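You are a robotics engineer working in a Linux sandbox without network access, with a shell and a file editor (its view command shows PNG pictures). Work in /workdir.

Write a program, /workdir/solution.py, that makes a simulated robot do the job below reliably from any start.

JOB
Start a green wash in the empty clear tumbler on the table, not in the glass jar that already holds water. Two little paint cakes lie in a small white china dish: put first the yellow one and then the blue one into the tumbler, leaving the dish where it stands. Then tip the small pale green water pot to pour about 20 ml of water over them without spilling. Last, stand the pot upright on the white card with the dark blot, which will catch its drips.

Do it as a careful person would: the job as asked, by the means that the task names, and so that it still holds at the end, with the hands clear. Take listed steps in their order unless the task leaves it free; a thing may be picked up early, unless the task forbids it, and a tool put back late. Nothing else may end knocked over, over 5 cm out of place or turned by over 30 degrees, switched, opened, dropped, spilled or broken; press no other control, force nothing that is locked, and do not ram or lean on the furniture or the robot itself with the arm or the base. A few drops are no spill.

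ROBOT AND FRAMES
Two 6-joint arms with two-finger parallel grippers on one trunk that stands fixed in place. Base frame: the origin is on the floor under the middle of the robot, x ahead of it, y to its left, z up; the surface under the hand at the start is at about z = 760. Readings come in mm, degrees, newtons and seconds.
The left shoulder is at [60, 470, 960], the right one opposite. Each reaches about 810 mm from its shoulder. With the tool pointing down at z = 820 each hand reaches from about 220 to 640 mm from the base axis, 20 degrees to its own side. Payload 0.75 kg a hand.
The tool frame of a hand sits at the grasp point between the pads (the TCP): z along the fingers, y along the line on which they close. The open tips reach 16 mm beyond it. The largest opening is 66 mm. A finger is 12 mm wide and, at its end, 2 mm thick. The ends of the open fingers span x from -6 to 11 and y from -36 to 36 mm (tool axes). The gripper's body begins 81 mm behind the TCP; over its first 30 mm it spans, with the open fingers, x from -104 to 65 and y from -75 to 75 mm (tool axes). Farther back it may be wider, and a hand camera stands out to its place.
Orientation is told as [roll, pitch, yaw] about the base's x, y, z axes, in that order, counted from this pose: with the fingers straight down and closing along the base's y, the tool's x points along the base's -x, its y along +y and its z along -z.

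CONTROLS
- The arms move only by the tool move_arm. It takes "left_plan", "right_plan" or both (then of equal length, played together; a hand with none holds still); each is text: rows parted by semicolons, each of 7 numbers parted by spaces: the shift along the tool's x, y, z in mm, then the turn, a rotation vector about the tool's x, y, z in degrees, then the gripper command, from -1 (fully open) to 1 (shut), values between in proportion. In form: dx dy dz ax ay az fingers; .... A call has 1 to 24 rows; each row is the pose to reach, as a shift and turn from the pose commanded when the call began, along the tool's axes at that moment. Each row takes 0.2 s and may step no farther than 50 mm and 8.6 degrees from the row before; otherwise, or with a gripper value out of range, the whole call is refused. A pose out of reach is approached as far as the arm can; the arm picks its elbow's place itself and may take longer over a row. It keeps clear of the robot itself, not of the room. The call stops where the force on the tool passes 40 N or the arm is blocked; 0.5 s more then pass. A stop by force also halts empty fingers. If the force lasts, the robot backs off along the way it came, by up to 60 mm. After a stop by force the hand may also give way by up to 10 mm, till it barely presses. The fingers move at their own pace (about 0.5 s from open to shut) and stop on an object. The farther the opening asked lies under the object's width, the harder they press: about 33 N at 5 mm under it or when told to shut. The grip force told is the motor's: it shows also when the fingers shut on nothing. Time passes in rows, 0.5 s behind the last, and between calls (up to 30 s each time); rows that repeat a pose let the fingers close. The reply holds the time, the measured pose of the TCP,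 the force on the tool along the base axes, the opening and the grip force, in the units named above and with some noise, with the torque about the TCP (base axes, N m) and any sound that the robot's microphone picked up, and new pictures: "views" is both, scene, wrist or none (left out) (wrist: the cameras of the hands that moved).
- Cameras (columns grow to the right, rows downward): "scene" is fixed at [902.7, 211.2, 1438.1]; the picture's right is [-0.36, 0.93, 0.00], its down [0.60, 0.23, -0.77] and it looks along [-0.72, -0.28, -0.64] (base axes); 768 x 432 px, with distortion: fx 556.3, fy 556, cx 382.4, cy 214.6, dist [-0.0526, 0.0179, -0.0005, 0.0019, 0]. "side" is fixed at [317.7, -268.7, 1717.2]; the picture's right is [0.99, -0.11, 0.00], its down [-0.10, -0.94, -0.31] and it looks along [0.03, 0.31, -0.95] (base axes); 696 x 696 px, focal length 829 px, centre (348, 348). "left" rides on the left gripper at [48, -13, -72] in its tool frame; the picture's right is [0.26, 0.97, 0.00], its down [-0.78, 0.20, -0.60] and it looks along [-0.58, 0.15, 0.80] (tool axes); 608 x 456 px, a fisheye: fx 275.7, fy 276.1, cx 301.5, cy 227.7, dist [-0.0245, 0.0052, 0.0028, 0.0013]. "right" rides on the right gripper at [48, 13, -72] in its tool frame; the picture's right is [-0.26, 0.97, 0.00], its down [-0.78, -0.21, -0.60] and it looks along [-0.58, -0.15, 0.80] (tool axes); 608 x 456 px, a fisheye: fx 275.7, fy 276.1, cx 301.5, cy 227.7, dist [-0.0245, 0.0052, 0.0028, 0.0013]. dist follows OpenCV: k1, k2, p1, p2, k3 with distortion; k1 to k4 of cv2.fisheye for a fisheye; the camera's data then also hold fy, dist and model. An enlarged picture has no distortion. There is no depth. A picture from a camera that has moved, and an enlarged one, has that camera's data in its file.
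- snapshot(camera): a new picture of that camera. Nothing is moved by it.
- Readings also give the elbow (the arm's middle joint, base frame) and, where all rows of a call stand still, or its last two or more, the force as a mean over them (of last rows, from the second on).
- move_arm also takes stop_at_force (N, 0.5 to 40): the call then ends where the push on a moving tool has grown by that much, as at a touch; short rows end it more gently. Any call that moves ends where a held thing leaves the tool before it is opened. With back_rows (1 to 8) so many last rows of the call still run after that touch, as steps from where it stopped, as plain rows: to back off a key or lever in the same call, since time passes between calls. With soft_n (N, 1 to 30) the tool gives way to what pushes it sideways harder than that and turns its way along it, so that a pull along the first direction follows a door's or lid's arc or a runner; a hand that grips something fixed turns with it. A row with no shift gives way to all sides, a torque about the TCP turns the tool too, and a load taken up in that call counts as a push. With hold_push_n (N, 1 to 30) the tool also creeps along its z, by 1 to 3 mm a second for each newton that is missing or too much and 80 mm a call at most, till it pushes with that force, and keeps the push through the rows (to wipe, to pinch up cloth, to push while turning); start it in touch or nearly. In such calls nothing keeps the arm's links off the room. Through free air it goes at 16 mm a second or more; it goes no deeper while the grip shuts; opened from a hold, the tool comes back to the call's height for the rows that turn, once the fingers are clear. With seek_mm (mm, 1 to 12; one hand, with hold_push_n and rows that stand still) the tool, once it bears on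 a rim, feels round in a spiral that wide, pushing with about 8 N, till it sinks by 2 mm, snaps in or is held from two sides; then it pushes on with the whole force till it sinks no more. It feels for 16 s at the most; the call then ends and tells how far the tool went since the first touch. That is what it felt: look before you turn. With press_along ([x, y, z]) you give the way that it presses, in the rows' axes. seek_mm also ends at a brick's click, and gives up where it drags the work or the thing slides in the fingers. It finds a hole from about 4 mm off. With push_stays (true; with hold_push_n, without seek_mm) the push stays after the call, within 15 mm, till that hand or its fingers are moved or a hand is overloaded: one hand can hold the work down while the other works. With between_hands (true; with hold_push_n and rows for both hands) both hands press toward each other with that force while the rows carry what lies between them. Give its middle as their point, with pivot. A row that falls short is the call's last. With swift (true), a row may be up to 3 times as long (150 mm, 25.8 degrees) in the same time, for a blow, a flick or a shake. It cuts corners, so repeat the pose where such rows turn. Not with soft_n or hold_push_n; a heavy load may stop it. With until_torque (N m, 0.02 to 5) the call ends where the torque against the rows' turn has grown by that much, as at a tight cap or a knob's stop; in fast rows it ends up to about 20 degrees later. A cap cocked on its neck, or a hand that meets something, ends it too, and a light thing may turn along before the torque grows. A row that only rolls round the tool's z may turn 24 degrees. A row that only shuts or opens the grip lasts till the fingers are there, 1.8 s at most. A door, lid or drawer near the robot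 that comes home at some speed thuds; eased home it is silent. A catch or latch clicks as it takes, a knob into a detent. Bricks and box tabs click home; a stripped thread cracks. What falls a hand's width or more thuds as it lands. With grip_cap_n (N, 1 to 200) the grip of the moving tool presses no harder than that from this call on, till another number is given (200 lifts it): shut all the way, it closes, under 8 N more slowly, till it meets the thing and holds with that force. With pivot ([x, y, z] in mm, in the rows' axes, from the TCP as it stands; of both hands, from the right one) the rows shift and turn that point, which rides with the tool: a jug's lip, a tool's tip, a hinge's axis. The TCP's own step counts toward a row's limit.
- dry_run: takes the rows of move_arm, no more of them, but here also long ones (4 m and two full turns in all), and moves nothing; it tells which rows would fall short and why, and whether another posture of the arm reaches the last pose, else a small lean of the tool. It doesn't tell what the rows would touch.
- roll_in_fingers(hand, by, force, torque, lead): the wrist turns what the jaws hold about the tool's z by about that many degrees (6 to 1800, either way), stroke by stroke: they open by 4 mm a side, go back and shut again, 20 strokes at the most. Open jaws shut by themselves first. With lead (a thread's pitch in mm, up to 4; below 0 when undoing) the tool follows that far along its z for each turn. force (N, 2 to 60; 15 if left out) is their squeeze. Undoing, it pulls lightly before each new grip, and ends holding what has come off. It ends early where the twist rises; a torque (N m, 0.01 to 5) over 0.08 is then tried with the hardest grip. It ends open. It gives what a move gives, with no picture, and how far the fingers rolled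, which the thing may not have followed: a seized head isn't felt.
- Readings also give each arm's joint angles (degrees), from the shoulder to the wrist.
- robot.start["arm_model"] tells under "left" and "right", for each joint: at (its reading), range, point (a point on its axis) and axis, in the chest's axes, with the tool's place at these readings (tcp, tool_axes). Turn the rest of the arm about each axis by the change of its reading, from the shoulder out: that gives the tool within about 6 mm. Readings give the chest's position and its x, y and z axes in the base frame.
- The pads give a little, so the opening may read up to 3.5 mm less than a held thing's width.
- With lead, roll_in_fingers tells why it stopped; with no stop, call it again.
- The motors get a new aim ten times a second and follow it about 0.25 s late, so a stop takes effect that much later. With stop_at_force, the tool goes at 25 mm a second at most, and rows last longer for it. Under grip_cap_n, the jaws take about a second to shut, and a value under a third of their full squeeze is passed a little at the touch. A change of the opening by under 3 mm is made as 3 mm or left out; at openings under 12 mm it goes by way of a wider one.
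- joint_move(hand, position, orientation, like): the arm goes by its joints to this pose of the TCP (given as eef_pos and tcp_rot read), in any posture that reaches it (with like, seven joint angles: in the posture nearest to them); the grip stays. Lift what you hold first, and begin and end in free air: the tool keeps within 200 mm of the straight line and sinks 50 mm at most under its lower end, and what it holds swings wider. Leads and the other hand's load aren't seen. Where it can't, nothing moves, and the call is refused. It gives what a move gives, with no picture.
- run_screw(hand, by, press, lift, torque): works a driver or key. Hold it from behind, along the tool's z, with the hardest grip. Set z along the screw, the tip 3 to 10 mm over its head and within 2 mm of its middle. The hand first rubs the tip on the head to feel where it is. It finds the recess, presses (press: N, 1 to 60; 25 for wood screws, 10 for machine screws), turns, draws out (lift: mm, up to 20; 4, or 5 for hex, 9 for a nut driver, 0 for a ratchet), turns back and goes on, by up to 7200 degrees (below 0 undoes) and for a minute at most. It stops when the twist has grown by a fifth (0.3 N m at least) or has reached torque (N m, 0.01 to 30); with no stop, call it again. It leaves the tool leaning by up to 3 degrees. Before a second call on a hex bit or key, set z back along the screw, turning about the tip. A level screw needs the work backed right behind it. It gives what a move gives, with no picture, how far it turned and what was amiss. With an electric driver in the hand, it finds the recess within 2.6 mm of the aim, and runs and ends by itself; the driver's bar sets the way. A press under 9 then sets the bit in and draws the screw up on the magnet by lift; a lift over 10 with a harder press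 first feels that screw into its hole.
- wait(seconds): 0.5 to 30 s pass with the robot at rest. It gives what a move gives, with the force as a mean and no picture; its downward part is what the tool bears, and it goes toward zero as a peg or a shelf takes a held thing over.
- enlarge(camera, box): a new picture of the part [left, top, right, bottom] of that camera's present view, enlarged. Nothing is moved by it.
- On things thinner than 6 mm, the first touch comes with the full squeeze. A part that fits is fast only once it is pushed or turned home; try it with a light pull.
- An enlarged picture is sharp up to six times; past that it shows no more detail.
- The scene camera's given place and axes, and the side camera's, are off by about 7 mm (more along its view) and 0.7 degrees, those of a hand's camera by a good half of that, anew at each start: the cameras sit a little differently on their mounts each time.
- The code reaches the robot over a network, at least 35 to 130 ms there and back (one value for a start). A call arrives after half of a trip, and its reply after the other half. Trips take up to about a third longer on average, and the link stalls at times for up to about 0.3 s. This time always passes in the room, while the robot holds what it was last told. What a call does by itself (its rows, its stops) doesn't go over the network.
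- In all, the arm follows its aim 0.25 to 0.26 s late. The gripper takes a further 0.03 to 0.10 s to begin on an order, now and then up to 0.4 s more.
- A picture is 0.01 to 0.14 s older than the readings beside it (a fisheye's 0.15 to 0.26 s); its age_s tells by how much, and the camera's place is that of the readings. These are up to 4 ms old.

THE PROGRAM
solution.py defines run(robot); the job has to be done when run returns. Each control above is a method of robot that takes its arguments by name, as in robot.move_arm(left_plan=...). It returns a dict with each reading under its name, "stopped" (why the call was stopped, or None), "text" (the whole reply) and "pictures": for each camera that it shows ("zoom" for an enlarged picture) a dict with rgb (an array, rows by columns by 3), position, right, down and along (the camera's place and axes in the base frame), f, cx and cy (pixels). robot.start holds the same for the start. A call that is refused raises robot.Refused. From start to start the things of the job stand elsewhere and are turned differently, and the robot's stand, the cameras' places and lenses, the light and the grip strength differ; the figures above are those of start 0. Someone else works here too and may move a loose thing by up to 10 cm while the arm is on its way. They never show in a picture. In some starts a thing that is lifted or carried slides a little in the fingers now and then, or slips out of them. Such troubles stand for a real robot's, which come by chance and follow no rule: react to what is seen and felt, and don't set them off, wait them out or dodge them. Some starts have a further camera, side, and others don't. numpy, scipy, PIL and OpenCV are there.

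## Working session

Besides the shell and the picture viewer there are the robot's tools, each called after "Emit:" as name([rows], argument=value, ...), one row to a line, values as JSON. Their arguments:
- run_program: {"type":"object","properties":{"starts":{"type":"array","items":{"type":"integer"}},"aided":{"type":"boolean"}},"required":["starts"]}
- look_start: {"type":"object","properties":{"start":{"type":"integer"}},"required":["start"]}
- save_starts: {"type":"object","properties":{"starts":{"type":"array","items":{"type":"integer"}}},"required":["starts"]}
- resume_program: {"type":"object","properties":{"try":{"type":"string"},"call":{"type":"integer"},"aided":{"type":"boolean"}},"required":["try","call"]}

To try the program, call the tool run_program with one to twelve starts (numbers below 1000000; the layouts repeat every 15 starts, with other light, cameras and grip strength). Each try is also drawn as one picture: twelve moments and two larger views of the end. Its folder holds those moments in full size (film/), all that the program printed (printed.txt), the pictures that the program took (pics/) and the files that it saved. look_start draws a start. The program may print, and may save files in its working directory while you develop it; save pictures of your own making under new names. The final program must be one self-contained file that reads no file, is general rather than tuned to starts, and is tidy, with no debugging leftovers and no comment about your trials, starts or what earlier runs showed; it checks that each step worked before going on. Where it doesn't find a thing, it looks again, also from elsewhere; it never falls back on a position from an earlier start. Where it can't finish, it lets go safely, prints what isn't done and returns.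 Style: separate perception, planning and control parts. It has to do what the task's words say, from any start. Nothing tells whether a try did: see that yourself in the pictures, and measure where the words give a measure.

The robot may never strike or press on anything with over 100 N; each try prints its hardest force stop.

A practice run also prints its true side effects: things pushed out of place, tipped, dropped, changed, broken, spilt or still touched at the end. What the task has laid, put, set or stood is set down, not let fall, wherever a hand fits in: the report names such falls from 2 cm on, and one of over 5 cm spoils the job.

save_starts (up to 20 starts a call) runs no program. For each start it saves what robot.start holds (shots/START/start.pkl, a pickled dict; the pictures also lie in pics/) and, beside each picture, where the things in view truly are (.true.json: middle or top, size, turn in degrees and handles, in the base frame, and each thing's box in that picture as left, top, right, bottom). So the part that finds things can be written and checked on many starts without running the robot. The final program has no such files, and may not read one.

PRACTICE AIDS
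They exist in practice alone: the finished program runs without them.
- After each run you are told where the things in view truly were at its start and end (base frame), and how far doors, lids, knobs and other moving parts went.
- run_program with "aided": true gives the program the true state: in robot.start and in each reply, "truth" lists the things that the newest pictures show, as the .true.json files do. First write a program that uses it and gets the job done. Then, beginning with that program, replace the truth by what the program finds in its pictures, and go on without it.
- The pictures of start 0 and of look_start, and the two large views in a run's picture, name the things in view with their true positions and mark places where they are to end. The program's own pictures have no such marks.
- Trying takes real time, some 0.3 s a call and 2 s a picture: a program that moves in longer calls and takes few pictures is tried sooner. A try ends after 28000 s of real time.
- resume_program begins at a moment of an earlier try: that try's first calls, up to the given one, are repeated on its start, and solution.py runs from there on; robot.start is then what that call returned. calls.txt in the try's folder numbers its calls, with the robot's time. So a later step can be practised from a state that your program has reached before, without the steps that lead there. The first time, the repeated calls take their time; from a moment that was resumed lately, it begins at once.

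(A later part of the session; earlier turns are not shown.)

```bash
cd /workdir; cat src/a_geom.py src/b_view.py src/c_edge.py
```

```text
"""Start a green wash: two paint cakes into the tumbler, 20 ml of water over them, pot onto the card.

Parts: geometry, perception (table map, things, water level), planning (arm model,
grasps, release, pour), control (soft-jointed arms) and the job itself.
Units are millimetres and degrees; poses are 4 x 4 matrices in the base frame.
"""
import copy
import itertools

import cv2
import numpy as np
from scipy.optimize import least_squares
from scipy.spatial.transform import Rotation

# ======================================================================================
# Geometry
# ======================================================================================

TABLE_Z = 760.0
UP = np.array([0.0, 0.0, 1.0])
TOOL_DOWN = np.diag([-1.0, 1.0, -1.0])


class Trouble(Exception):
    """A step of the job cannot be done."""


def unit(v):
    v = np.asarray(v, float)
    return v / (np.linalg.norm(v, axis=-1, keepdims=True) + 1e-12)


def turn(vector):
    """Rotation matrix of a rotation vector in degrees."""
    return cv2.Rodrigues(np.radians(np.asarray(vector, float)))[0]


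def turn_of(matrix):
    """Rotation vector in degrees of a rotation matrix."""
    return np.degrees(Rotation.from_matrix(matrix).as_rotvec())


def pose(position, matrix=np.eye(3)):
    out = np.eye(4)
    out[:3, :3], out[:3, 3] = matrix, position
    return out


def inverse(t):
    return pose(-t[:3, :3].T @ t[:3, 3], t[:3, :3].T)


def apply(t, points):
    return np.asarray(points) @ t[:3, :3].T + t[:3, 3]


def nudged(t, change):
    """The pose shifted by change[:3] and turned in place by change[3:], along base axes."""
    return pose(t[:3, 3] + change[:3], turn(change[3:]) @ t[:3, :3])


def shifted(t, shift):
    return pose(t[:3, 3] + shift, t[:3, :3])


def blend(a, b, part):
    return pose(a[:3, 3] + part * (b[:3, 3] - a[:3, 3]),
                a[:3, :3] @ turn(part * turn_of(a[:3, :3].T @ b[:3, :3])))


def pose_gap(a, b):
    """Distance and angle between two poses."""
    return np.linalg.norm(a[:3, 3] - b[:3, 3]), np.linalg.norm(turn_of(a[:3, :3].T @ b[:3, :3]))


def nearest_rotation(matrix):
    u, _, vt = np.linalg.svd(np.asarray(matrix, float))
    return u @ vt


def heading(azimuth):
    a = np.radians(azimuth)
    return np.array([np.cos(a), np.sin(a), 0.0])


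def azimuth_of(v):
    return np.degrees(np.arctan2(v[1], v[0]))


def angle_between(a, b):
    return np.degrees(np.arccos(np.clip(unit(a) @ unit(b), -1, 1)))


def slanted(azimuth, slant, spin=0.0):
    """Tool axes: fingers down, leaning out toward the azimuth, spun about themselves."""
    return turn(UP * azimuth) @ turn([0, -slant, 0]) @ TOOL_DOWN @ turn(UP * spin)


def circle(radius, z=0.0, count=72):
    a = np.arange(count) * 2 * np.pi / count
    return np.c_[radius * np.cos(a), radius * np.sin(a), np.full(count, z)]


def on_table(xy, height=0.0):
    return np.array([xy[0], xy[1], TABLE_Z + height])


# ======================================================================================
# Perception: cameras and the map of the table
# ======================================================================================

WOOD = np.array([175.0, 130.0, 90.0])


def blur(image, sigma):
    return cv2.GaussianBlur(np.asarray(image, np.float32), (0, 0), sigma)


def sample(image, pixels):
    """Bilinear values of an image at pixels given as an array [rows, columns, 2]."""
    return cv2.remap(image, np.asarray(pixels, np.float32), None, cv2.INTER_LINEAR,
                     borderMode=cv2.BORDER_REPLICATE)


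class View:
    """A picture with its lens and the pose of its camera, as told and as corrected."""

    def __init__(self, picture):
        self.rgb = np.asarray(picture["rgb"])
        axes = nearest_rotation(np.array([picture["right"], picture["down"], picture["along"]]).T)
        self.told = pose(picture["position"], axes)
        self.pose = self.told.copy()
        self.focal = np.array([picture["f"], picture.get("fy", picture["f"])], float)
        self.model = picture.get("model")
        self.centre = np.array([picture["cx"], picture["cy"]], float) - 0.5
        self.dist = np.asarray(picture.get("dist", np.zeros(5)), float)
        self.size = np.array(self.rgb.shape[1::-1])
        self.gain = np.ones(3)
        self.hidden = None

    @property
    def eye(self):
        return self.pose[:3, 3]

    def _spread(self, angle):
        k, a2 = self.dist, angle * angle
        return 1 + a2 * (k[0] + a2 * (k[1] + a2 * (k[2] + a2 * k[3])))

    def project_local(self, points):
        """Pixels of points given in the camera's own axes."""
        x, y, z = np.moveaxis(points, -1, 0)
        if self.model == "fisheye":
            r = np.hypot(x, y) + 1e-9
            angle = np.minimum(np.arctan2(r, z), 1.8)
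            scale = angle * self._spread(angle) / r
            a, b = x * scale, y * scale
        else:
            z = np.maximum(z, 1e-3)
            a, b = x / z, y / z
            if self.model == "radial":
                k, r2 = self.dist, np.minimum(a * a + b * b, 2.0)
                g = 1 + r2 * (k[0] + r2 * (k[1] + r2 * k[4]))
                a, b = (a * g + 2 * k[2] * a * b + k[3] * (r2 + 2 * a * a),
                        b * g + k[2] * (r2 + 2 * b * b) + 2 * k[3] * a * b)
        return np.stack([a, b], -1) * self.focal + self.centre

    def project(self, points):
        return self.project_local((np.asarray(points) - self.eye) @ self.pose[:3, :3])

    def rays(self, pixels):
        """Unit directions in the base frame of a list of pixels."""
        flat = (np.asarray(pixels, float).reshape(-1, 2) - self.centre) / self.focal
        if self.model == "fisheye":
            r = np.linalg.norm(flat, axis=1) + 1e-12
            angle = r
            for _ in range(8):
                angle = r / self._spread(angle)
            local = np.c_[flat * (np.sin(angle) / r)[:, None], np.cos(angle)]
        else:
            if self.model == "radial":
                flat = cv2.undistortPoints(flat[:, None], np.eye(3), self.dist)[:, 0]
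            local = unit(np.c_[flat, np.ones(len(flat))])
        return local @ self.pose[:3, :3].T

    def on_plane(self, pixels, z):
        rays = self.rays(pixels)
        return self.eye + rays * ((z - self.eye[2]) / np.minimum(rays[:, 2], -1e-3))[:, None]

    def shows(self, pixels, margin=2):
        """Which pixels lie inside the picture and aren't covered by the camera's own hand."""
        ok = np.all((pixels >= margin) & (pixels <= self.size - 1 - margin), axis=-1)
        if self.model == "fisheye":
            ok &= np.linalg.norm(pixels - self.centre, axis=-1) < 0.48 * self.size[0]
        if self.hidden is not None:
            at = np.clip(np.round(pixels), 0, self.size - 1).astype(int)
            ok &= ~self.hidden[at[..., 1], at[..., 0]]
        return ok

    def mm_per_pixel(self, point):
        return np.linalg.norm(np.asarray(point) - self.eye, axis=-1) / self.focal[0]

    def colours(self, sigma=0.7):
        """The picture with its colour cast and brightness evened out."""
        return blur(self.rgb, sigma) * self.gain.astype(np.float32)

    def balance(self):
        """Takes the wood of the table as the reference for colour."""
        pixels = self.project(TOP.grid(TABLE_Z)[100:500:8, 200:-200:8])
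        seen = sample(self.rgb, pixels)[self.shows(pixels)].astype(float)
        wood = seen[(seen[:, 0] > 45) & (seen[:, 0] > 1.25 * seen[:, 2]) & (seen[:, 0] > 1.08 * seen[:, 1])]
        if len(wood) > 50:
            self.gain = WOOD / np.median(wood, axis=0)


class Sheet:
    """A level grid of points over the table, on which pictures are laid out flat."""

    def __init__(self, low, high, step=1.0):
        self.low, self.step = np.array(low, float), step
        self.shape = tuple(np.round((np.array(high) - self.low) / step).astype(int))
        self.xy = self.low + step * np.stack(np.indices(self.shape), -1)

    def grid(self, z):
        return np.concatenate([self.xy, np.full(self.shape + (1,), z)], -1)

    def lay(self, view, image, z):
        """The image seen on the plane at height z, and where it is seen at all."""
        pixels = view.project(self.grid(z))
        return sample(image, pixels), view.shows(pixels)


TOP = Sheet([150, -560], [850, 700])
PATCH = 24


def grain(view):
    """The wood grain that a view shows, laid flat, and a weight for each point of it."""
    r, g, b = np.moveaxis(view.colours(2), -1, 0)
    wood = ((r > 50) & (r > 1.25 * b) & (r > 1.05 * g)).astype(np.uint8)
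    wood = cv2.morphologyEx(wood, cv2.MORPH_CLOSE, np.ones((5, 5)))
    flat, seen = TOP.lay(view, np.dstack([view.rgb.mean(2), wood]).astype(np.float32), TABLE_Z)
    away = np.linalg.norm(TOP.grid(TABLE_Z) - view.eye, axis=-1)
    coarse = away ** 2 / (view.focal[0] * max(view.eye[2] - TABLE_Z, 1.0))
    seen &= (flat[..., 1] > 0.5) & (coarse < (3.5 if view.model == "fisheye" else 9.0))
    valid = cv2.erode(seen.astype(np.uint8), np.ones((5, 5))).astype(np.float32)
    grey = np.log(flat[..., 0] + 10) * valid
    near, wide = blur(valid, 1.2) + 1e-4, blur(valid, 5) + 1e-4
    detail = (blur(grey, 1.2) / near - blur(grey, 5) / wide) * valid
    detail /= np.sqrt(blur(detail ** 2, 5) / wide + 1e-4)
    return detail, (valid / np.maximum(coarse, 0.8) ** 2).astype(np.float32)


def match_grain(first, second, search, step):
    """Pairs of table points (in the first, in the second) that show the same grain."""
    cover = [cv2.blur((g[1] > 0).astype(np.float32), (2 * PATCH, 2 * PATCH))[::step, ::step]
             for g in (first, second)]
    reach = PATCH + search
    a, b = np.pad(first[0], PATCH), np.pad(second[0], reach)
    pairs = []
    for i, j in np.argwhere((cover[0] > 0.8) & (cover[1] > 0.7)) * step:
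        score = cv2.matchTemplate(b[i:i + 2 * reach + 1, j:j + 2 * reach + 1],
                                  a[i:i + 2 * PATCH + 1, j:j + 2 * PATCH + 1], cv2.TM_CCOEFF_NORMED)
        _, best, _, (v, u) = cv2.minMaxLoc(score)
        if best > 0.35 and 0 < min(u, v) and max(u, v) < 2 * search:
            pairs.append([i, j, i - search + u + peak_offset(score[u - 1:u + 2, v]),
                          j - search + v + peak_offset(score[u, v - 1:v + 2])])
    pairs = np.array(pairs).reshape(-1, 4)
    return pairs[:, :2] + TOP.low, pairs[:, 2:] + TOP.low


def peak_offset(three):
    """Where the top of a parabola through three values lies, from the middle one."""
    before, middle, after = three
    return (after - before) / (2 * (2 * middle - before - after) + 1e-9)


def rays_to(camera, xy):
    return unit((np.c_[xy, np.full(len(xy), TABLE_Z)] - camera[:3, 3]) @ camera[:3, :3])


def table_hits(cameras, rays):
    """Where rays (in camera axes) meet the table; one camera for all rays, or one for each."""
    rays = np.einsum("...ij,...j->...i", cameras[..., :3, :3], rays)
    return cameras[..., :2, 3] + rays[:, :2] * ((TABLE_Z - cameras[..., 2, 3]) / rays[:, 2])[:, None]


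class TableMap:
    """The grain of the table top. A camera that sees some of it can be located on it."""

    def __init__(self, views=()):
        self.total = np.zeros(TOP.shape, np.float32)
        self.weight = np.zeros(TOP.shape, np.float32)
        for view in views:
            self.add(view)

    def add(self, view):
        detail, weight = grain(view)
        self.total += detail * weight
        self.weight += weight

    def rescale(self, xy, factor):
        """Stretches the map about a point of the table."""
        warp = np.c_[factor * np.eye(2), (1 - factor) * (xy - TOP.low)[::-1]]
        self.total, self.weight = (cv2.warpAffine(layer, warp, TOP.shape[::-1]) for layer in (self.total, self.weight))

    def locate(self, view, search=30, tolerance=1.0):
        """Corrects the view's pose. Returns whether the grain settled it."""
        known = (self.total / (self.weight + 1e-6), self.weight)
        guess, change = view.pose, np.zeros(6)
        slack = np.array([15, 15, 15, 5, 5, 5.0])
        for reach, step in ((search, 20), (7, 24), (4, 16)):
            here, there = match_grain(grain(view), known, reach, step)
            if len(here) >= 10 and reach == search:
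                agree = cv2.findHomography(here, there, cv2.RANSAC, 2.5)[1][:, 0] > 0
                here, there = here[agree], there[agree]
            if len(here) < 10:
                view.pose = guess
                return False
            rays = rays_to(view.pose, here)
            fit = least_squares(
                lambda x: np.r_[(table_hits(nudged(guess, x), rays) - there).ravel(), x / slack],
                change, loss="cauchy", f_scale=tolerance / 2)
            change = fit.x
            view.pose = nudged(guess, change)
        good = np.linalg.norm(fit.fun[:-6].reshape(-1, 2), axis=1) < tolerance
        spread = np.sqrt(np.diag(np.linalg.inv(fit.jac.T @ fit.jac)))
        view.info = (len(good), int(good.sum()), spread[:3].max().round(2), spread[3:].max().round(2))
        if good.sum() >= 25 and good.mean() > 0.5 and spread[3:].max() < 1.0:
            return True
        view.pose = guess
        return False


def adjust_views(views, by_hand):
    """Moves the cameras till all views agree on the grain. One hand's views share most of their error."""
    owner = [next((n for n, own in enumerate(by_hand) if view in own), None) for view in views]
    shared = 9 * len(by_hand)
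    slack = np.r_[np.tile([5, 5, 5, 5, 5, 5, 3, 3, 3], len(by_hand)),
                  np.ravel([[8] * 3 + [0.7] * 3 if n is None else [1.2] * 3 + [0.5] * 3 for n in owner])]
    told_height = np.mean([view.told[2, 3] for view in views]) - TABLE_Z

    def cameras(x):
        out = []
        for view, n, own in zip(views, owner, x[shared:].reshape(-1, 6)):
            common = np.zeros(9) if n is None else x[9 * n:9 * n + 9]
            out.append(nudged(shifted(view.told @ pose(common[3:6], turn(common[6:])), common[:3]), own))
        return np.array(out)

    x = np.zeros(len(slack))
    for search, softness in ((10, 3.0), (4, 0.5)):
        grains, links = [grain(view) for view in views], []
        for i, j in zip(*np.triu_indices(len(views), 1)):
            here, there = match_grain(grains[i], grains[j], search, 40)
            links.append(np.c_[np.tile([i, j], (len(here), 1)),
                               rays_to(views[i].pose, here), rays_to(views[j].pose, there)])
        links = np.vstack(links)
        first, second = links[:, :2].astype(int).T

        def misfit(x):
            at = cameras(x)
            gaps = (table_hits(at[first], links[:, 2:5]) - table_hits(at[second], links[:, 5:])).ravel()
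            gaps *= told_height / (at[:, 2, 3].mean() - TABLE_Z)
            return np.r_[2 * softness * np.sign(gaps) * np.sqrt(np.log1p((gaps / softness) ** 2)), x / slack]

        x = least_squares(misfit, x, x_scale=slack, max_nfev=20).x
        for view, camera in zip(views, cameras(x)):
            view.pose = camera


def map_table(fixed, by_hand):
    """Returns the map made of the fixed cameras' and the hands' views, and the views that fit it."""
    views = fixed + [view for own in by_hand for view in own]
    for seed in views:
        placed, draft = [seed], TableMap([seed])
        for view in views * 2:
            if view not in placed and draft.locate(view, search=70, tolerance=3.0):
                draft.add(view)
                placed.append(view)
        if len(placed) >= 3:
            adjust_views(placed, by_hand)
            return TableMap(placed), placed
    raise Trouble("the cameras' views of the table could not be matched")


# ======================================================================================
# Perception: edges, and the hand's own fingers
# ======================================================================================

TIP_Z = 16.0
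FULL_GAP = 66.0
TIP_MIDDLE = np.array([3.5, 0.0, TIP_Z])


def normals_of(curve):
    """Unit normals of a closed curve of pixels, pointing outward."""
    along = unit(np.roll(curve, -1, 0) - np.roll(curve, 1, 0))
    normals = np.c_[along[:, 1], -along[:, 0]]
    return normals * np.sign(np.sum(normals * (curve - curve.mean(0))))


def profiles(image, points, normals, reach):
    """The image along each normal, every half pixel, and the offsets of these samples."""
    offsets = np.arange(-np.ceil(reach) - 1, np.ceil(reach) + 1.1, 0.5)
    return sample(image, points[:, None] + offsets[:, None] * normals[:, None]), offsets


def strongest(response, offsets):
    """Offset and height of the top of each row."""
    rows, top = np.arange(len(response)), 1 + response[:, 1:-1].argmax(1)
    fine = np.clip(peak_offset([response[rows, top + k] for k in (-1, 0, 1)]), -1, 1)
    return offsets[top] + 0.5 * fine, response[rows, top]


def find_steps(image, points, normals, reach):
    """Where along each normal the image rises most steeply: the pixels and the rise per pixel."""
    values, offsets = profiles(image, points, normals, reach)
    offset, rise = strongest(values[:, 2:] - values[:, :-2], offsets[1:-1])
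    return points + offset[:, None] * normals, rise


def finger_corners(gap, back):
    """Corners of the cross sections of the finger on the +y side, at distances back from its end.

    Shape [distances, 4, 3] in the tool frame: -x inside, +x inside, +x outside, -x outside.
    """
    d = np.asarray(back, float)
    low, high = -1.2 - 0.39 * np.minimum(d, 66), 8.2 + 0.205 * d + np.clip(d - 50, 0, 9)
    inside, outside = gap / 2 + 0.105 * d, gap / 2 + np.minimum(1.8 + 0.46 * d, 25.0)
    return np.stack([np.c_[x, y, TIP_Z - d] for x, y in
                     ((low, inside), (high, inside), (high, outside), (low, outside))], 1)


def fingertip_outline(gap):
    """Points along the fingertips' outline as the hand camera sees it, and the way that it runs."""
    corners = finger_corners(gap, np.linspace(0, 24, 9))
    end = corners[0, 0] + np.linspace(0.2, 0.8, 5)[:, None] * (corners[0, 1] - corners[0, 0])
    edges = corners[:0:-1, 0], end, corners[1:, 2]
    points = np.vstack(edges)
    along = np.vstack([np.gradient(edge, axis=0) for edge in edges])
    mirror = np.array([1, -1, 1])
    return np.vstack([points, points * mirror]), np.vstack([along, -along * mirror])


def calibrate_mount(views, mount):
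    """The hand camera's true pose in the tool frame, from its views of the open fingers."""
    grey = blur(np.mean([view.rgb.mean(2) for view in views], axis=0), 0.6)
    points, along = fingertip_outline(FULL_GAP)

    def outline(shift):
        return views[0].project_local((points - shift - mount[:3, 3]) @ mount[:3, :3])

    along = unit(outline(-0.01 * along) - outline(0))
    normals = np.c_[along[:, 1], -along[:, 0]]
    trials = (np.indices((19, 19, 19)).reshape(3, -1).T - 9) * 1.5
    pixels, level = outline(trials[:, None]), np.log(grey + 15)
    contrast = np.minimum(sample(level, pixels + 2 * normals) - sample(level, pixels - 2 * normals), 1.0)
    shift = trials[contrast.sum(1).argmax()]
    for reach in (5, 2):
        found, _ = find_steps(grey, outline(shift), normals, reach)
        fit = least_squares(lambda x: np.sum((outline(x) - found) * normals, 1), shift, loss="cauchy", f_scale=0.4)
        shift = fit.x
    views[0].info = np.abs(fit.fun).mean()
    if np.median(np.abs(fit.fun)) > 0.8:
        raise Trouble("the fingers were not made out in the hand camera")
    return shifted(mount, shift)


def hand_shadow(view, tool, gap):
    """Mask of the pixels that the fingers and the gripper's body cover in a hand camera's view."""
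    sections = finger_corners(gap, np.arange(0, 81, 5))
    pieces = [np.vstack(pair) * side for pair in zip(sections, sections[1:]) for side in ([1, 1, 1], [1, -1, 1])]
    pieces += [np.array([[x, y + dy, z] for x, z in ((-15, -62), (-90, -62), (-15, -78)) for dy in (0, 10)])
               for y in range(-80, 80, 10)]
    return shadow(view, tool, pieces)


def shadow(view, frame, pieces):
    """Mask of the pixels covered by convex pieces, each given by points in the frame."""
    mask = np.zeros(view.rgb.shape[:2], np.uint8)
    for piece in pieces:
        local = apply(inverse(view.pose) @ frame, piece)
        if local[:, 2].min() > 1:
            pixels = np.clip(view.project_local(local), -5000, 5000)
            cv2.fillConvexPoly(mask, cv2.convexHull(np.round(pixels).astype(np.int32)), 1)
    width = 2 * int(0.008 * view.focal[0]) + 1
    return cv2.dilate(mask, np.ones((width, width))) > 0
```

```bash
cd /workdir; cat src/d_things.py src/e_cake.py src/f_pot.py src/g_room.py
```

```text
# ======================================================================================
# Perception: where the things stand
# ======================================================================================

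DISH_RADIUS, DISH_HEIGHT = 37.0, 24.6
TUMBLER_RADIUS, TUMBLER_HEIGHT = 38.7, 91.0
CARD_SIZE, CARD_THICKNESS = np.array([127.0, 89.0]), 1.3


def ramp(values, zero, one):
    return np.clip((values - zero) / (one - zero), 0, 1)


def tints(view, sigma=0.7):
    """For each pixel: green against red, blue against green (both as logarithms) and brightness."""
    r, g, b = np.moveaxis(view.colours(sigma) + 4, -1, 0)
    return np.log(g / r), np.log(b / g), np.maximum(g, b)


def whiteness(view):
    green, blue, light = tints(view)
    return (ramp(green, -0.22, -0.14) * ramp(green, 0.07, 0.02) * ramp(blue, -0.28, -0.19)
            * ramp(blue, 0.25, 0.15) * ramp(light, 90, 120))


def celadon(view):
    green, blue, light = tints(view)
    return (ramp(green, -0.01, 0.05) * ramp(green, 0.32, 0.22) * ramp(blue, -0.35, -0.25)
            * ramp(blue, 0.03, -0.03) * ramp(light, 90, 130))


def paint(view, colour):
    """How much each pixel looks like the yellow or the blue cake."""
    green, blue, light = tints(view)
    if colour == "yellow":
        return ramp(blue, -0.6, -1.0) * ramp(green, -0.32, -0.22) * ramp(light, 70, 120)
    return ramp(blue, 0.15, 0.4) * ramp(green, 0.05, 0.2) * ramp(light, 45, 85)


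def annulus(inner, outer):
    size = int(outer) + 2
    away = np.hypot(*(np.indices((2 * size + 1,) * 2) - size))
    weights = ramp(away, inner - 0.5, inner + 0.5) * ramp(away, outer + 0.5, outer - 0.5)
    return (weights / weights.sum()).astype(np.float32)


def mean_over(flat, seen, kernel):
    """Mean of a laid-out image under the kernel, and the share of the kernel that is seen."""
    share = cv2.filter2D(seen.astype(np.float32), -1, kernel, borderType=cv2.BORDER_CONSTANT)
    total = cv2.filter2D((flat * seen).astype(np.float32), -1, kernel, borderType=cv2.BORDER_CONSTANT)
    return total / np.maximum(share, 0.05), share


def dish_score(view, sheet):
    """A white disc at the rim's height with no white round it."""
    white, seen = sheet.lay(view, whiteness(view), TABLE_Z + DISH_HEIGHT)
    rim, share = mean_over(white, seen, annulus(27, 35))
    score = rim - mean_over(white, seen, annulus(40, 50))[0]
    for colour in ("yellow", "blue"):
        flat, _ = sheet.lay(view, paint(view, colour), TABLE_Z + 15)
        score += 0.25 * ramp(mean_over(flat, seen, annulus(0, 28))[0], 0, 0.04)
    return score, share


def tumbler_score(view, sheet):
    """A thin dark ring at the rim's height."""
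    grey, seen = sheet.lay(view, np.log(view.rgb.mean(2, dtype=np.float32) + 10), TABLE_Z + TUMBLER_HEIGHT)
    line = ramp(cv2.morphologyEx(blur(grey, 0.8), cv2.MORPH_BLACKHAT, np.ones((7, 7))), 0.1, 0.4)
    ring, share = mean_over(line, seen, annulus(TUMBLER_RADIUS - 1.5, TUMBLER_RADIUS + 1.5))
    beside = [mean_over(line, seen, annulus(TUMBLER_RADIUS + d - 2, TUMBLER_RADIUS + d + 2))[0] for d in (-7, 7)]
    return ring - np.maximum(*beside), share


def pot_score(view, sheet):
    """Pale green wherever the pot's body would be, and little of it farther out."""
    green, score = celadon(view), 0
    for height, radius in ((8, 18), (25, 22), (52, 18)):
        flat, seen = sheet.lay(view, green, TABLE_Z + height)
        body, share = mean_over(flat, seen, annulus(radius - 5, radius))
        score += (body - mean_over(flat, seen, annulus(radius + 8, radius + 30))[0]) / 3
    return score, share


def card_score(view, sheet):
    """A dark spot amid white."""
    white, seen = sheet.lay(view, whiteness(view), TABLE_Z + 1)
    light, _ = sheet.lay(view, tints(view)[2], TABLE_Z + 1)
    paper, share = mean_over(white, seen, annulus(30, 42))
    blot = mean_over(ramp(light, 130, 90) * (1 - white), seen, annulus(0, 22))[0]
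    return ramp(paper, 0.5, 1.0) * ramp(blot, 0.0, 0.3), share


def cake_score(colour, view, sheet):
    """A small patch of a cake's colour."""
    flat, seen = sheet.lay(view, paint(view, colour), TABLE_Z + 10)
    patch, share = mean_over(flat, seen, annulus(0, 8))
    return patch - 2 * mean_over(flat, seen, annulus(19, 27))[0], share


def score_maps(views, score, sheet):
    """Each view's score at each place of the sheet, scaled by how well it sees the place, and these weights."""
    values, shares = np.swapaxes([score(view, sheet) for view in views], 0, 1)
    weights = ramp(shares, 0.5, 0.9)
    return values * weights, weights


def white_edge(view, pixels, normals, reach):
    """Where white china gives way to wood."""
    colours = view.colours()
    found, rise = find_steps(colours[..., 0] - 1.9 * colours[..., 2], pixels, normals, reach)
    return found, rise > 8


def dark_line(view, pixels, normals, reach):
    """The middle of a dark line about 2 mm wide."""
    half = max(1.0, 1.2 / view.mm_per_pixel(view.on_plane(pixels[:1], TABLE_Z + TUMBLER_HEIGHT)[0]))
    grey = blur(np.log(view.rgb.mean(2) + 10), 0.7 * half)
    aside = int(round(4 * half))
    values, offsets = profiles(grey, pixels, normals, reach + aside / 2)
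    depth = np.minimum(values[:, :-2 * aside], values[:, 2 * aside:]) - values[:, aside:-aside]
    offset, depth = strongest(depth, offsets[aside:-aside])
    return pixels + offset[:, None] * normals, depth > 0.08


def fit_rim(view, edge, xy, radius, height):
    """A level circle near xy: its centre, its radius as seen, and the share of it that the view bears out."""
    xy = np.array(xy, float)
    for reach in (8, 3, 1.5):
        pixels = view.project(circle(radius, count=120) + on_table(xy, height))
        pixel = view.mm_per_pixel(on_table(xy, height))
        found, clear = edge(view, pixels, normals_of(pixels), max(2, reach / pixel))
        points = view.on_plane(found, TABLE_Z + height)[clear & view.shows(pixels), :2]
        if len(points) < 20:
            return xy, radius, 0.0
        fit = least_squares(lambda c: np.linalg.norm(points - c, axis=1) - radius, xy,
                            loss="cauchy", f_scale=reach / 6)
        xy = fit.x
    return xy, radius + np.median(fit.fun), np.sum(np.abs(fit.fun) < max(0.8, pixel)) / len(pixels)


def fit_card(views, near):
    """The card's middle near a point, its turn, and how clearly the views show its edges there."""
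    sheet = Sheet(near - 130, near + 130, step=2.0)
    laid = [sheet.lay(view, whiteness(view), TABLE_Z + CARD_THICKNESS) for view in views]
    white = np.max([flat * seen for flat, seen in laid], axis=0)
    seen = np.any([seen for _, seen in laid], axis=0)
    close = np.linalg.norm(sheet.xy - near, axis=-1) < 35
    around = np.stack(np.indices((91, 91)), -1) * 2.0 - 90
    fits = []
    for angle in range(0, 180, 3):
        beyond = np.max(np.abs(around @ turn(UP * angle)[:2, :2]) - CARD_SIZE / 2, axis=-1)
        bands = [(np.abs(beyond - middle) < 4).astype(np.float32) for middle in (-4, 4)]
        (inner, share), (outer, _) = (mean_over(white, seen, band / band.sum()) for band in bands)
        score = (inner - outer) * ramp(share, 0.1, 0.4) * close
        fits.append((sheet.xy.reshape(-1, 2)[score.argmax()], angle, score.max()))
    return max(fits, key=lambda fit: fit[2])


# ======================================================================================
# Perception: the paint cakes
# ======================================================================================

CAKE_HALF = np.array([12.0, 8.0, 4.0])
CAKE_CORNERS = (np.indices((2, 2, 2)).reshape(3, -1).T * 2 - 1) * CAKE_HALF
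LABEL_FRAME = np.array([[sx * x, sy * y, CAKE_HALF[2]] for sx in (-1, 1) for sy in (-1, 1)
                        for x, y in ((10.25, 4.9), (9.85, 5.7), (9.05, 6.1))])
OTHER_COLOUR = {"yellow": "blue", "blue": "yellow"}


def cake_mask(view, colour):
    """Pixels of a cake's own colour, without the glow that it casts on white china."""
    r, g, b = np.moveaxis(view.colours(1.0), -1, 0)
    strength, least = (g - b, 0.55) if colour == "yellow" else (b - r, 0.3)
    likely = paint(view, colour) > 0.5
    if likely.sum() < 20:
        return likely
    hue = (g > 0.7 * r) & (b < 0.6 * g) if colour == "yellow" else b > 1.2 * g
    mask = (hue & (strength > least * np.percentile(strength[likely], 80))).astype(np.uint8)
    return cv2.morphologyEx(mask, cv2.MORPH_CLOSE, np.ones((9, 9))) > 0


def thinned(pixels, most=120):
    return np.asarray(pixels[::len(pixels) // most + 1], float)


def cake_marks(view, colour, near, radius):
    """Of the largest patch of a cake's colour near a point: its outline, which of that is a
    free edge, and the pixels of the dark frame printed on it. None if there is no such patch."""
    pixel = view.mm_per_pixel(near)
    outlines = cv2.findContours(cake_mask(view, colour).astype(np.uint8), cv2.RETR_EXTERNAL, cv2.CHAIN_APPROX_NONE)[0]
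    outlines = [o for o in outlines if np.linalg.norm(o[:, 0].mean(0) - view.project(near)) * pixel < radius]
    outline = max(outlines, key=cv2.contourArea, default=None)
    if outline is None or cv2.contourArea(outline) * pixel ** 2 < 60:
        return None
    patch = cv2.fillPoly(np.zeros(view.hidden.shape, np.uint8), [outline], 1)
    inside = cv2.distanceTransform(patch, cv2.DIST_L2, 3) * pixel > 0.8
    light = view.colours(1.0)[..., 1 if colour == "yellow" else 2]
    width = 2 * int(0.8 / pixel) + 1
    dark = inside & (light < 0.75 * cv2.morphologyEx(light, cv2.MORPH_CLOSE, np.ones((width, width))))
    covers = cake_mask(view, OTHER_COLOUR[colour]) | view.hidden
    outline = thinned(outline[:, 0])
    away = sample(cv2.distanceTransform((~covers).astype(np.uint8), cv2.DIST_L2, 3), outline[None])[0]
    return outline, (away * pixel > 1.5) & view.shows(outline), thinned(np.argwhere(dark)[:, ::-1], 200)


def beyond_hull(corners, pixels):
    """How far pixels lie outside the convex hull of some corners (below 0 inside)."""
    hull = corners[cv2.convexHull(corners.astype(np.float32), returnPoints=False)[:, 0]]
    along = unit(np.roll(hull, -1, 0) - hull)
    normals = np.c_[along[:, 1], -along[:, 0]]
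    return np.max(pixels @ normals.T - np.sum(hull * normals, 1), axis=1)


def fit_cake(views, colour, near, radius=45.0):
    """The pose of a cake near a point, from two or more close views, or None.

    Its sides may be too dark to show their colour, so the outline may run anywhere between
    that of the upper face and that of the whole cake.
    """
    seen = [(view, *marks) for view in views if (marks := cake_marks(view, colour, near, radius))]
    if len(seen) < 2:
        return None

    def misfit(change, start):
        cake = nudged(start, change)
        corners = apply(cake, CAKE_CORNERS - 0.15 * np.sign(CAKE_CORNERS))
        axis = np.abs(start[2, :3]).argmax()
        upper = CAKE_CORNERS[:, axis] * start[2, axis] > 0
        gaps = []
        for view, outline, free, frame in seen:
            pixels, pixel = view.project(corners), view.mm_per_pixel(near)
            whole, face = beyond_hull(pixels, outline), beyond_hull(pixels[upper], outline)
            gaps.append(pixel * (np.maximum(whole, 0) + free * (np.minimum(face, 0) + 0.1 * np.minimum(whole, 0))))
            gaps.append(pixel * beyond_hull(view.project(apply(cake, LABEL_FRAME)), frame))
        return np.concatenate(gaps + [change / 30])

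    flat = seen[0][0].on_plane(seen[0][1], near[2])[:, :2]
    middle, sides, angle = cv2.minAreaRect(flat.astype(np.float32))
    yaw = turn(UP * (angle + 90 * (sides[0] < sides[1])))
    lies = [[0, 0, 0], [0, 0, 90], *(sign * np.array(lie) for sign in (1, -1)
                                     for lie in ([35, 0, 0], [90, 0, 0], [0, 35, 0], [0, 80, 0]))]
    starts = [pose([*middle, near[2]], yaw @ turn(lie)) for lie in lies]
    fits = [(least_squares(misfit, np.zeros(6), args=(start,), loss="cauchy", f_scale=0.5, max_nfev=25), start)
            for start in starts]
    fit, start = min(fits, key=lambda pair: pair[0].cost)
    views[0].info = np.percentile(np.abs(fit.fun[:-6]), 70)
    return nudged(start, fit.x) if np.percentile(np.abs(fit.fun[:-6]), 70) < 0.8 else None


def paint_within(view, colour, middle, radius):
    """Square millimetres of a cake's colour that a view shows on a level disc."""
    sheet = Sheet(middle[:2] - radius, middle[:2] + radius)
    flat, seen = sheet.lay(view, paint(view, colour), middle[2])
    return np.sum(flat * seen * (np.linalg.norm(sheet.xy - middle[:2], axis=-1) < radius))


# ======================================================================================
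# Perception: the pot and its water
# ======================================================================================

POT_OUTSIDE = np.array([[16.0, 0.0], [23.8, 8.6], [24.0, 29.6], [18.0, 45.1], [21.0, 54.2]])
POT_INSIDE = np.array([[15.0, 2.5], [21.5, 9.6], [21.5, 29.0], [15.5, 44.9], [19.25, 54.9]])
POT_NECK, POT_MOUTH = POT_INSIDE[-2:]


def radius_at(profile, z):
    return np.interp(z, profile[:, 1], profile[:, 0])


POT_POINTS = np.vstack([circle(radius_at(POT_OUTSIDE, z), z, count=24) for z in (0, 4, 8.6, 19, 29.6, 37, 45, 55)])


def seen_through(eye, points, ring, margin=0.0):
    """Which points of an upright round thing are seen within one of its rings (radius, height)."""
    crossing = eye + (points - eye) * ((ring[1] - eye[2]) / (points[:, 2] - eye[2] + 1e-9))[:, None]
    return np.hypot(crossing[:, 0], crossing[:, 1]) < ring[0] - margin


def pot_edges(view, pot):
    """Points of the pot (in its frame) that a view shows as edges, with normals toward the pot's paler side."""
    eye = apply(inverse(pot), view.eye)
    heights = np.arange(POT_OUTSIDE[0, 1], POT_OUTSIDE[-1, 1])
    body = np.c_[radius_at(POT_OUTSIDE, heights), heights]
    points, normals = [], []
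    for ring in POT_OUTSIDE[[1, 2, 4]]:
        around = circle(*ring, count=90)
        beyond = circle(ring[0] + 0.4, ring[1], count=90)
        free = ~np.any([seen_through(eye, beyond, other) for other in body], axis=0)
        points.append(around[free])
        normals.append(-normals_of(view.project(apply(pot, around)))[free])
    for ring, other in ((POT_MOUTH, POT_NECK), (POT_NECK, POT_MOUTH)):
        around = circle(*ring, count=90)
        free = seen_through(eye, around, other, 0.5) & (around[:, :2] @ unit(eye[:2]) > -0.3 * ring[0])
        points.append(around[free])
        normals.append(normals_of(view.project(apply(pot, around)))[free])
    return np.vstack(points), np.vstack(normals)


def fit_pot(view, guess, standing=False):
    """The pot's pose near a guess, and the share of its visible edges that the view bears out."""
    colours = view.colours(1.0)
    pale = 2 * colours[..., 1] - 1.5 * colours[..., 0]
    pixel = view.mm_per_pixel(apply(guess, UP * 45))
    free = np.array([1, 1, 0, 0, 0, 0] if standing else [1, 1, 1, 1, 1, 0])
    middle = pose(UP * 40)

    def placed(x):
        return guess @ middle @ pose((x * free)[:3], turn((x * free)[3:])) @ inverse(middle)

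    x = np.zeros(6)
    for reach in (6, 4, 2, 1, 1):
        points, normals = pot_edges(view, placed(x))
        pixels = view.project(apply(placed(x), points))
        found, rise = find_steps(pale, pixels, normals, max(2, reach / pixel))
        shown = view.shows(pixels)
        use = shown & (rise > 4)
        if use.sum() < 30:
            return guess, 0.0
        fit = least_squares(
            lambda x: np.r_[pixel * np.sum((view.project(apply(placed(x), points)) - found) * normals, 1)[use], x / 50],
            x, loss="cauchy", f_scale=reach / 6)
        x = fit.x
    return placed(x), np.sum(np.abs(fit.fun[:-6]) < max(0.35, pixel)) / shown.sum()


def water_level(view, pot):
    """Height of the water in a nearly upright pot, from its edge on the far wall, or None."""
    colours = view.colours(1.2) + 4
    bluish = np.log(colours[..., 2] / colours[..., 1])
    eye, up = apply(inverse(pot), view.eye), pot[2, :3]
    levels, steps = np.arange(4, 43, 0.25), []
    for level in levels:
        edge = circle(radius_at(POT_INSIDE, level), level, count=120)
        edge[:, 2] -= edge[:, :2] @ up[:2] / up[2]
        pixels = view.project(apply(pot, edge))
        shown = seen_through(eye, edge, POT_MOUTH, 1) & seen_through(eye, edge, POT_NECK, 0.8) & view.shows(pixels)
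        aside = normals_of(pixels) * max(1.0, 0.25 / view.mm_per_pixel(pot[:3, 3]))
        step = sample(bluish, np.array([pixels - aside, pixels + aside]))[:, shown]
        steps.append(np.mean(np.clip(step[0] - step[1], -0.2, 0.2)) if shown.sum() > 10 else 0.0)
    best = 1 + int(np.argmax(steps[1:-1]))
    view.info = (round(steps[best], 3), round(np.max(np.array(steps)[np.abs(levels - levels[best]) > 2]), 3))
    return levels[best] + 0.25 * peak_offset(steps[best - 1:best + 2]) if steps[best] > 0.03 else None


def water_below(level, tilt=0.0):
    """Millilitres in the pot under a level surface that cuts its axis at the given height."""
    z = np.arange(POT_INSIDE[0, 1], POT_MOUTH[1], 0.1) + 0.05
    radius = radius_at(POT_INSIDE, z)
    dry = np.arccos(np.clip((level - z) / (radius * np.tan(np.radians(tilt)) + 1e-9), -1, 1))
    return np.sum(radius ** 2 * (np.pi - dry + np.sin(dry) * np.cos(dry))) * 0.1 / 1000


def tilt_that_leaves(millilitres):
    """The tilt at which the water runs out over the neck and the lip till so much is left."""
    tilts = np.arange(88, 20, -1.0)
    left = [max(water_below(z - r * np.tan(np.radians(tilt)), tilt) for r, z in (POT_NECK, POT_MOUTH))
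            for tilt in tilts]
    return np.interp(millilitres, left, tilts)



# ======================================================================================
# Perception: keeping track of the table
# ======================================================================================

WORK_AREA = Sheet([200, -380], [680, 480])
FINDERS = {"dish": (dish_score, 0.6), "tumbler": (tumbler_score, 0.22),
           "pot": (pot_score, 0.2), "card": (card_score, 0.5)}


class Room:
    """What is known of the table: its map, the fixed cameras' true poses and the places of the things."""

    def __init__(self, robot, by_hand):
        self.robot = robot
        fixed = {name: self.snapshot(name) for name in ("scene", "side") if name in robot.start["pictures"]}
        self.table, self.first_views = map_table(list(fixed.values()), by_hand)
        self.cameras = {name: view.pose for name, view in fixed.items() if view in self.first_views}
        self.places = {}
        self.scaled = False

    def snapshot(self, name):
        view = View(self.robot.snapshot(camera=name)["pictures"][name])
        view.balance()
        return view

    def fixed_views(self):
        views = [self.snapshot(name) for name in self.cameras]
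        for view, camera in zip(views, self.cameras.values()):
            view.pose = camera
        return views

    def find(self, views):
        """Looks for all the things, wherever they are. Returns the names of those that the views don't show."""
        missing = []
        for name, (score, least) in FINDERS.items():
            values, weights = score_maps(views, score, WORK_AREA)
            mean = values.sum(0) / (weights.sum(0) + 0.3)
            if mean.max() > least:
                self.places[name] = WORK_AREA.xy.reshape(-1, 2)[mean.argmax()]
            else:
                missing.append(name)
        return missing

    def refresh(self, views):
        """Follows things that no view shows in their old places and some view shows nearby."""
        for name, xy in self.places.items():
            score, least = FINDERS[name]
            sheet = Sheet(xy - 180, xy + 180)
            away = np.linalg.norm(sheet.xy - xy, axis=-1)
            best = score_maps(views, score, sheet)[0].max(0) * (away < 130)
            if best.max() > least and best[away < 7].max() < 0.6 * best.max():
                self.places[name] = sheet.xy.reshape(-1, 2)[best.argmax()]

    def rescale(self, view, radius):
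        """Sets the map's scale by the dish, which the view shows with this radius."""
        height = view.eye[2] - TABLE_Z
        factor = height / (radius / DISH_RADIUS * (height - DISH_HEIGHT) + DISH_HEIGHT)
        if abs(factor - 1) < 0.025:
            middle = self.places["dish"]
            self.table.rescale(middle, factor)
            self.places = {name: middle + factor * (xy - middle) for name, xy in self.places.items()}
            self.cameras = {name: shifted(camera, (factor - 1) * (camera[:3, 3] - on_table(middle)))
                            for name, camera in self.cameras.items()}
        self.scaled = True

    def patches(self, views, colour, near):
        """Places within reach of a fall from near a point that may be a cake, nearest first."""
        sheet = Sheet(near - 280, near + 280)
        best = score_maps(views, lambda view, sheet: cake_score(colour, view, sheet), sheet)[0].max(0)
        spots = []
        while best.max() > 0.3:
            spots.append(sheet.xy.reshape(-1, 2)[best.argmax()])
            best[np.linalg.norm(sheet.xy - spots[-1], axis=-1) < 25] = 0
        return sorted(spots, key=lambda xy: np.linalg.norm(xy - near))
```

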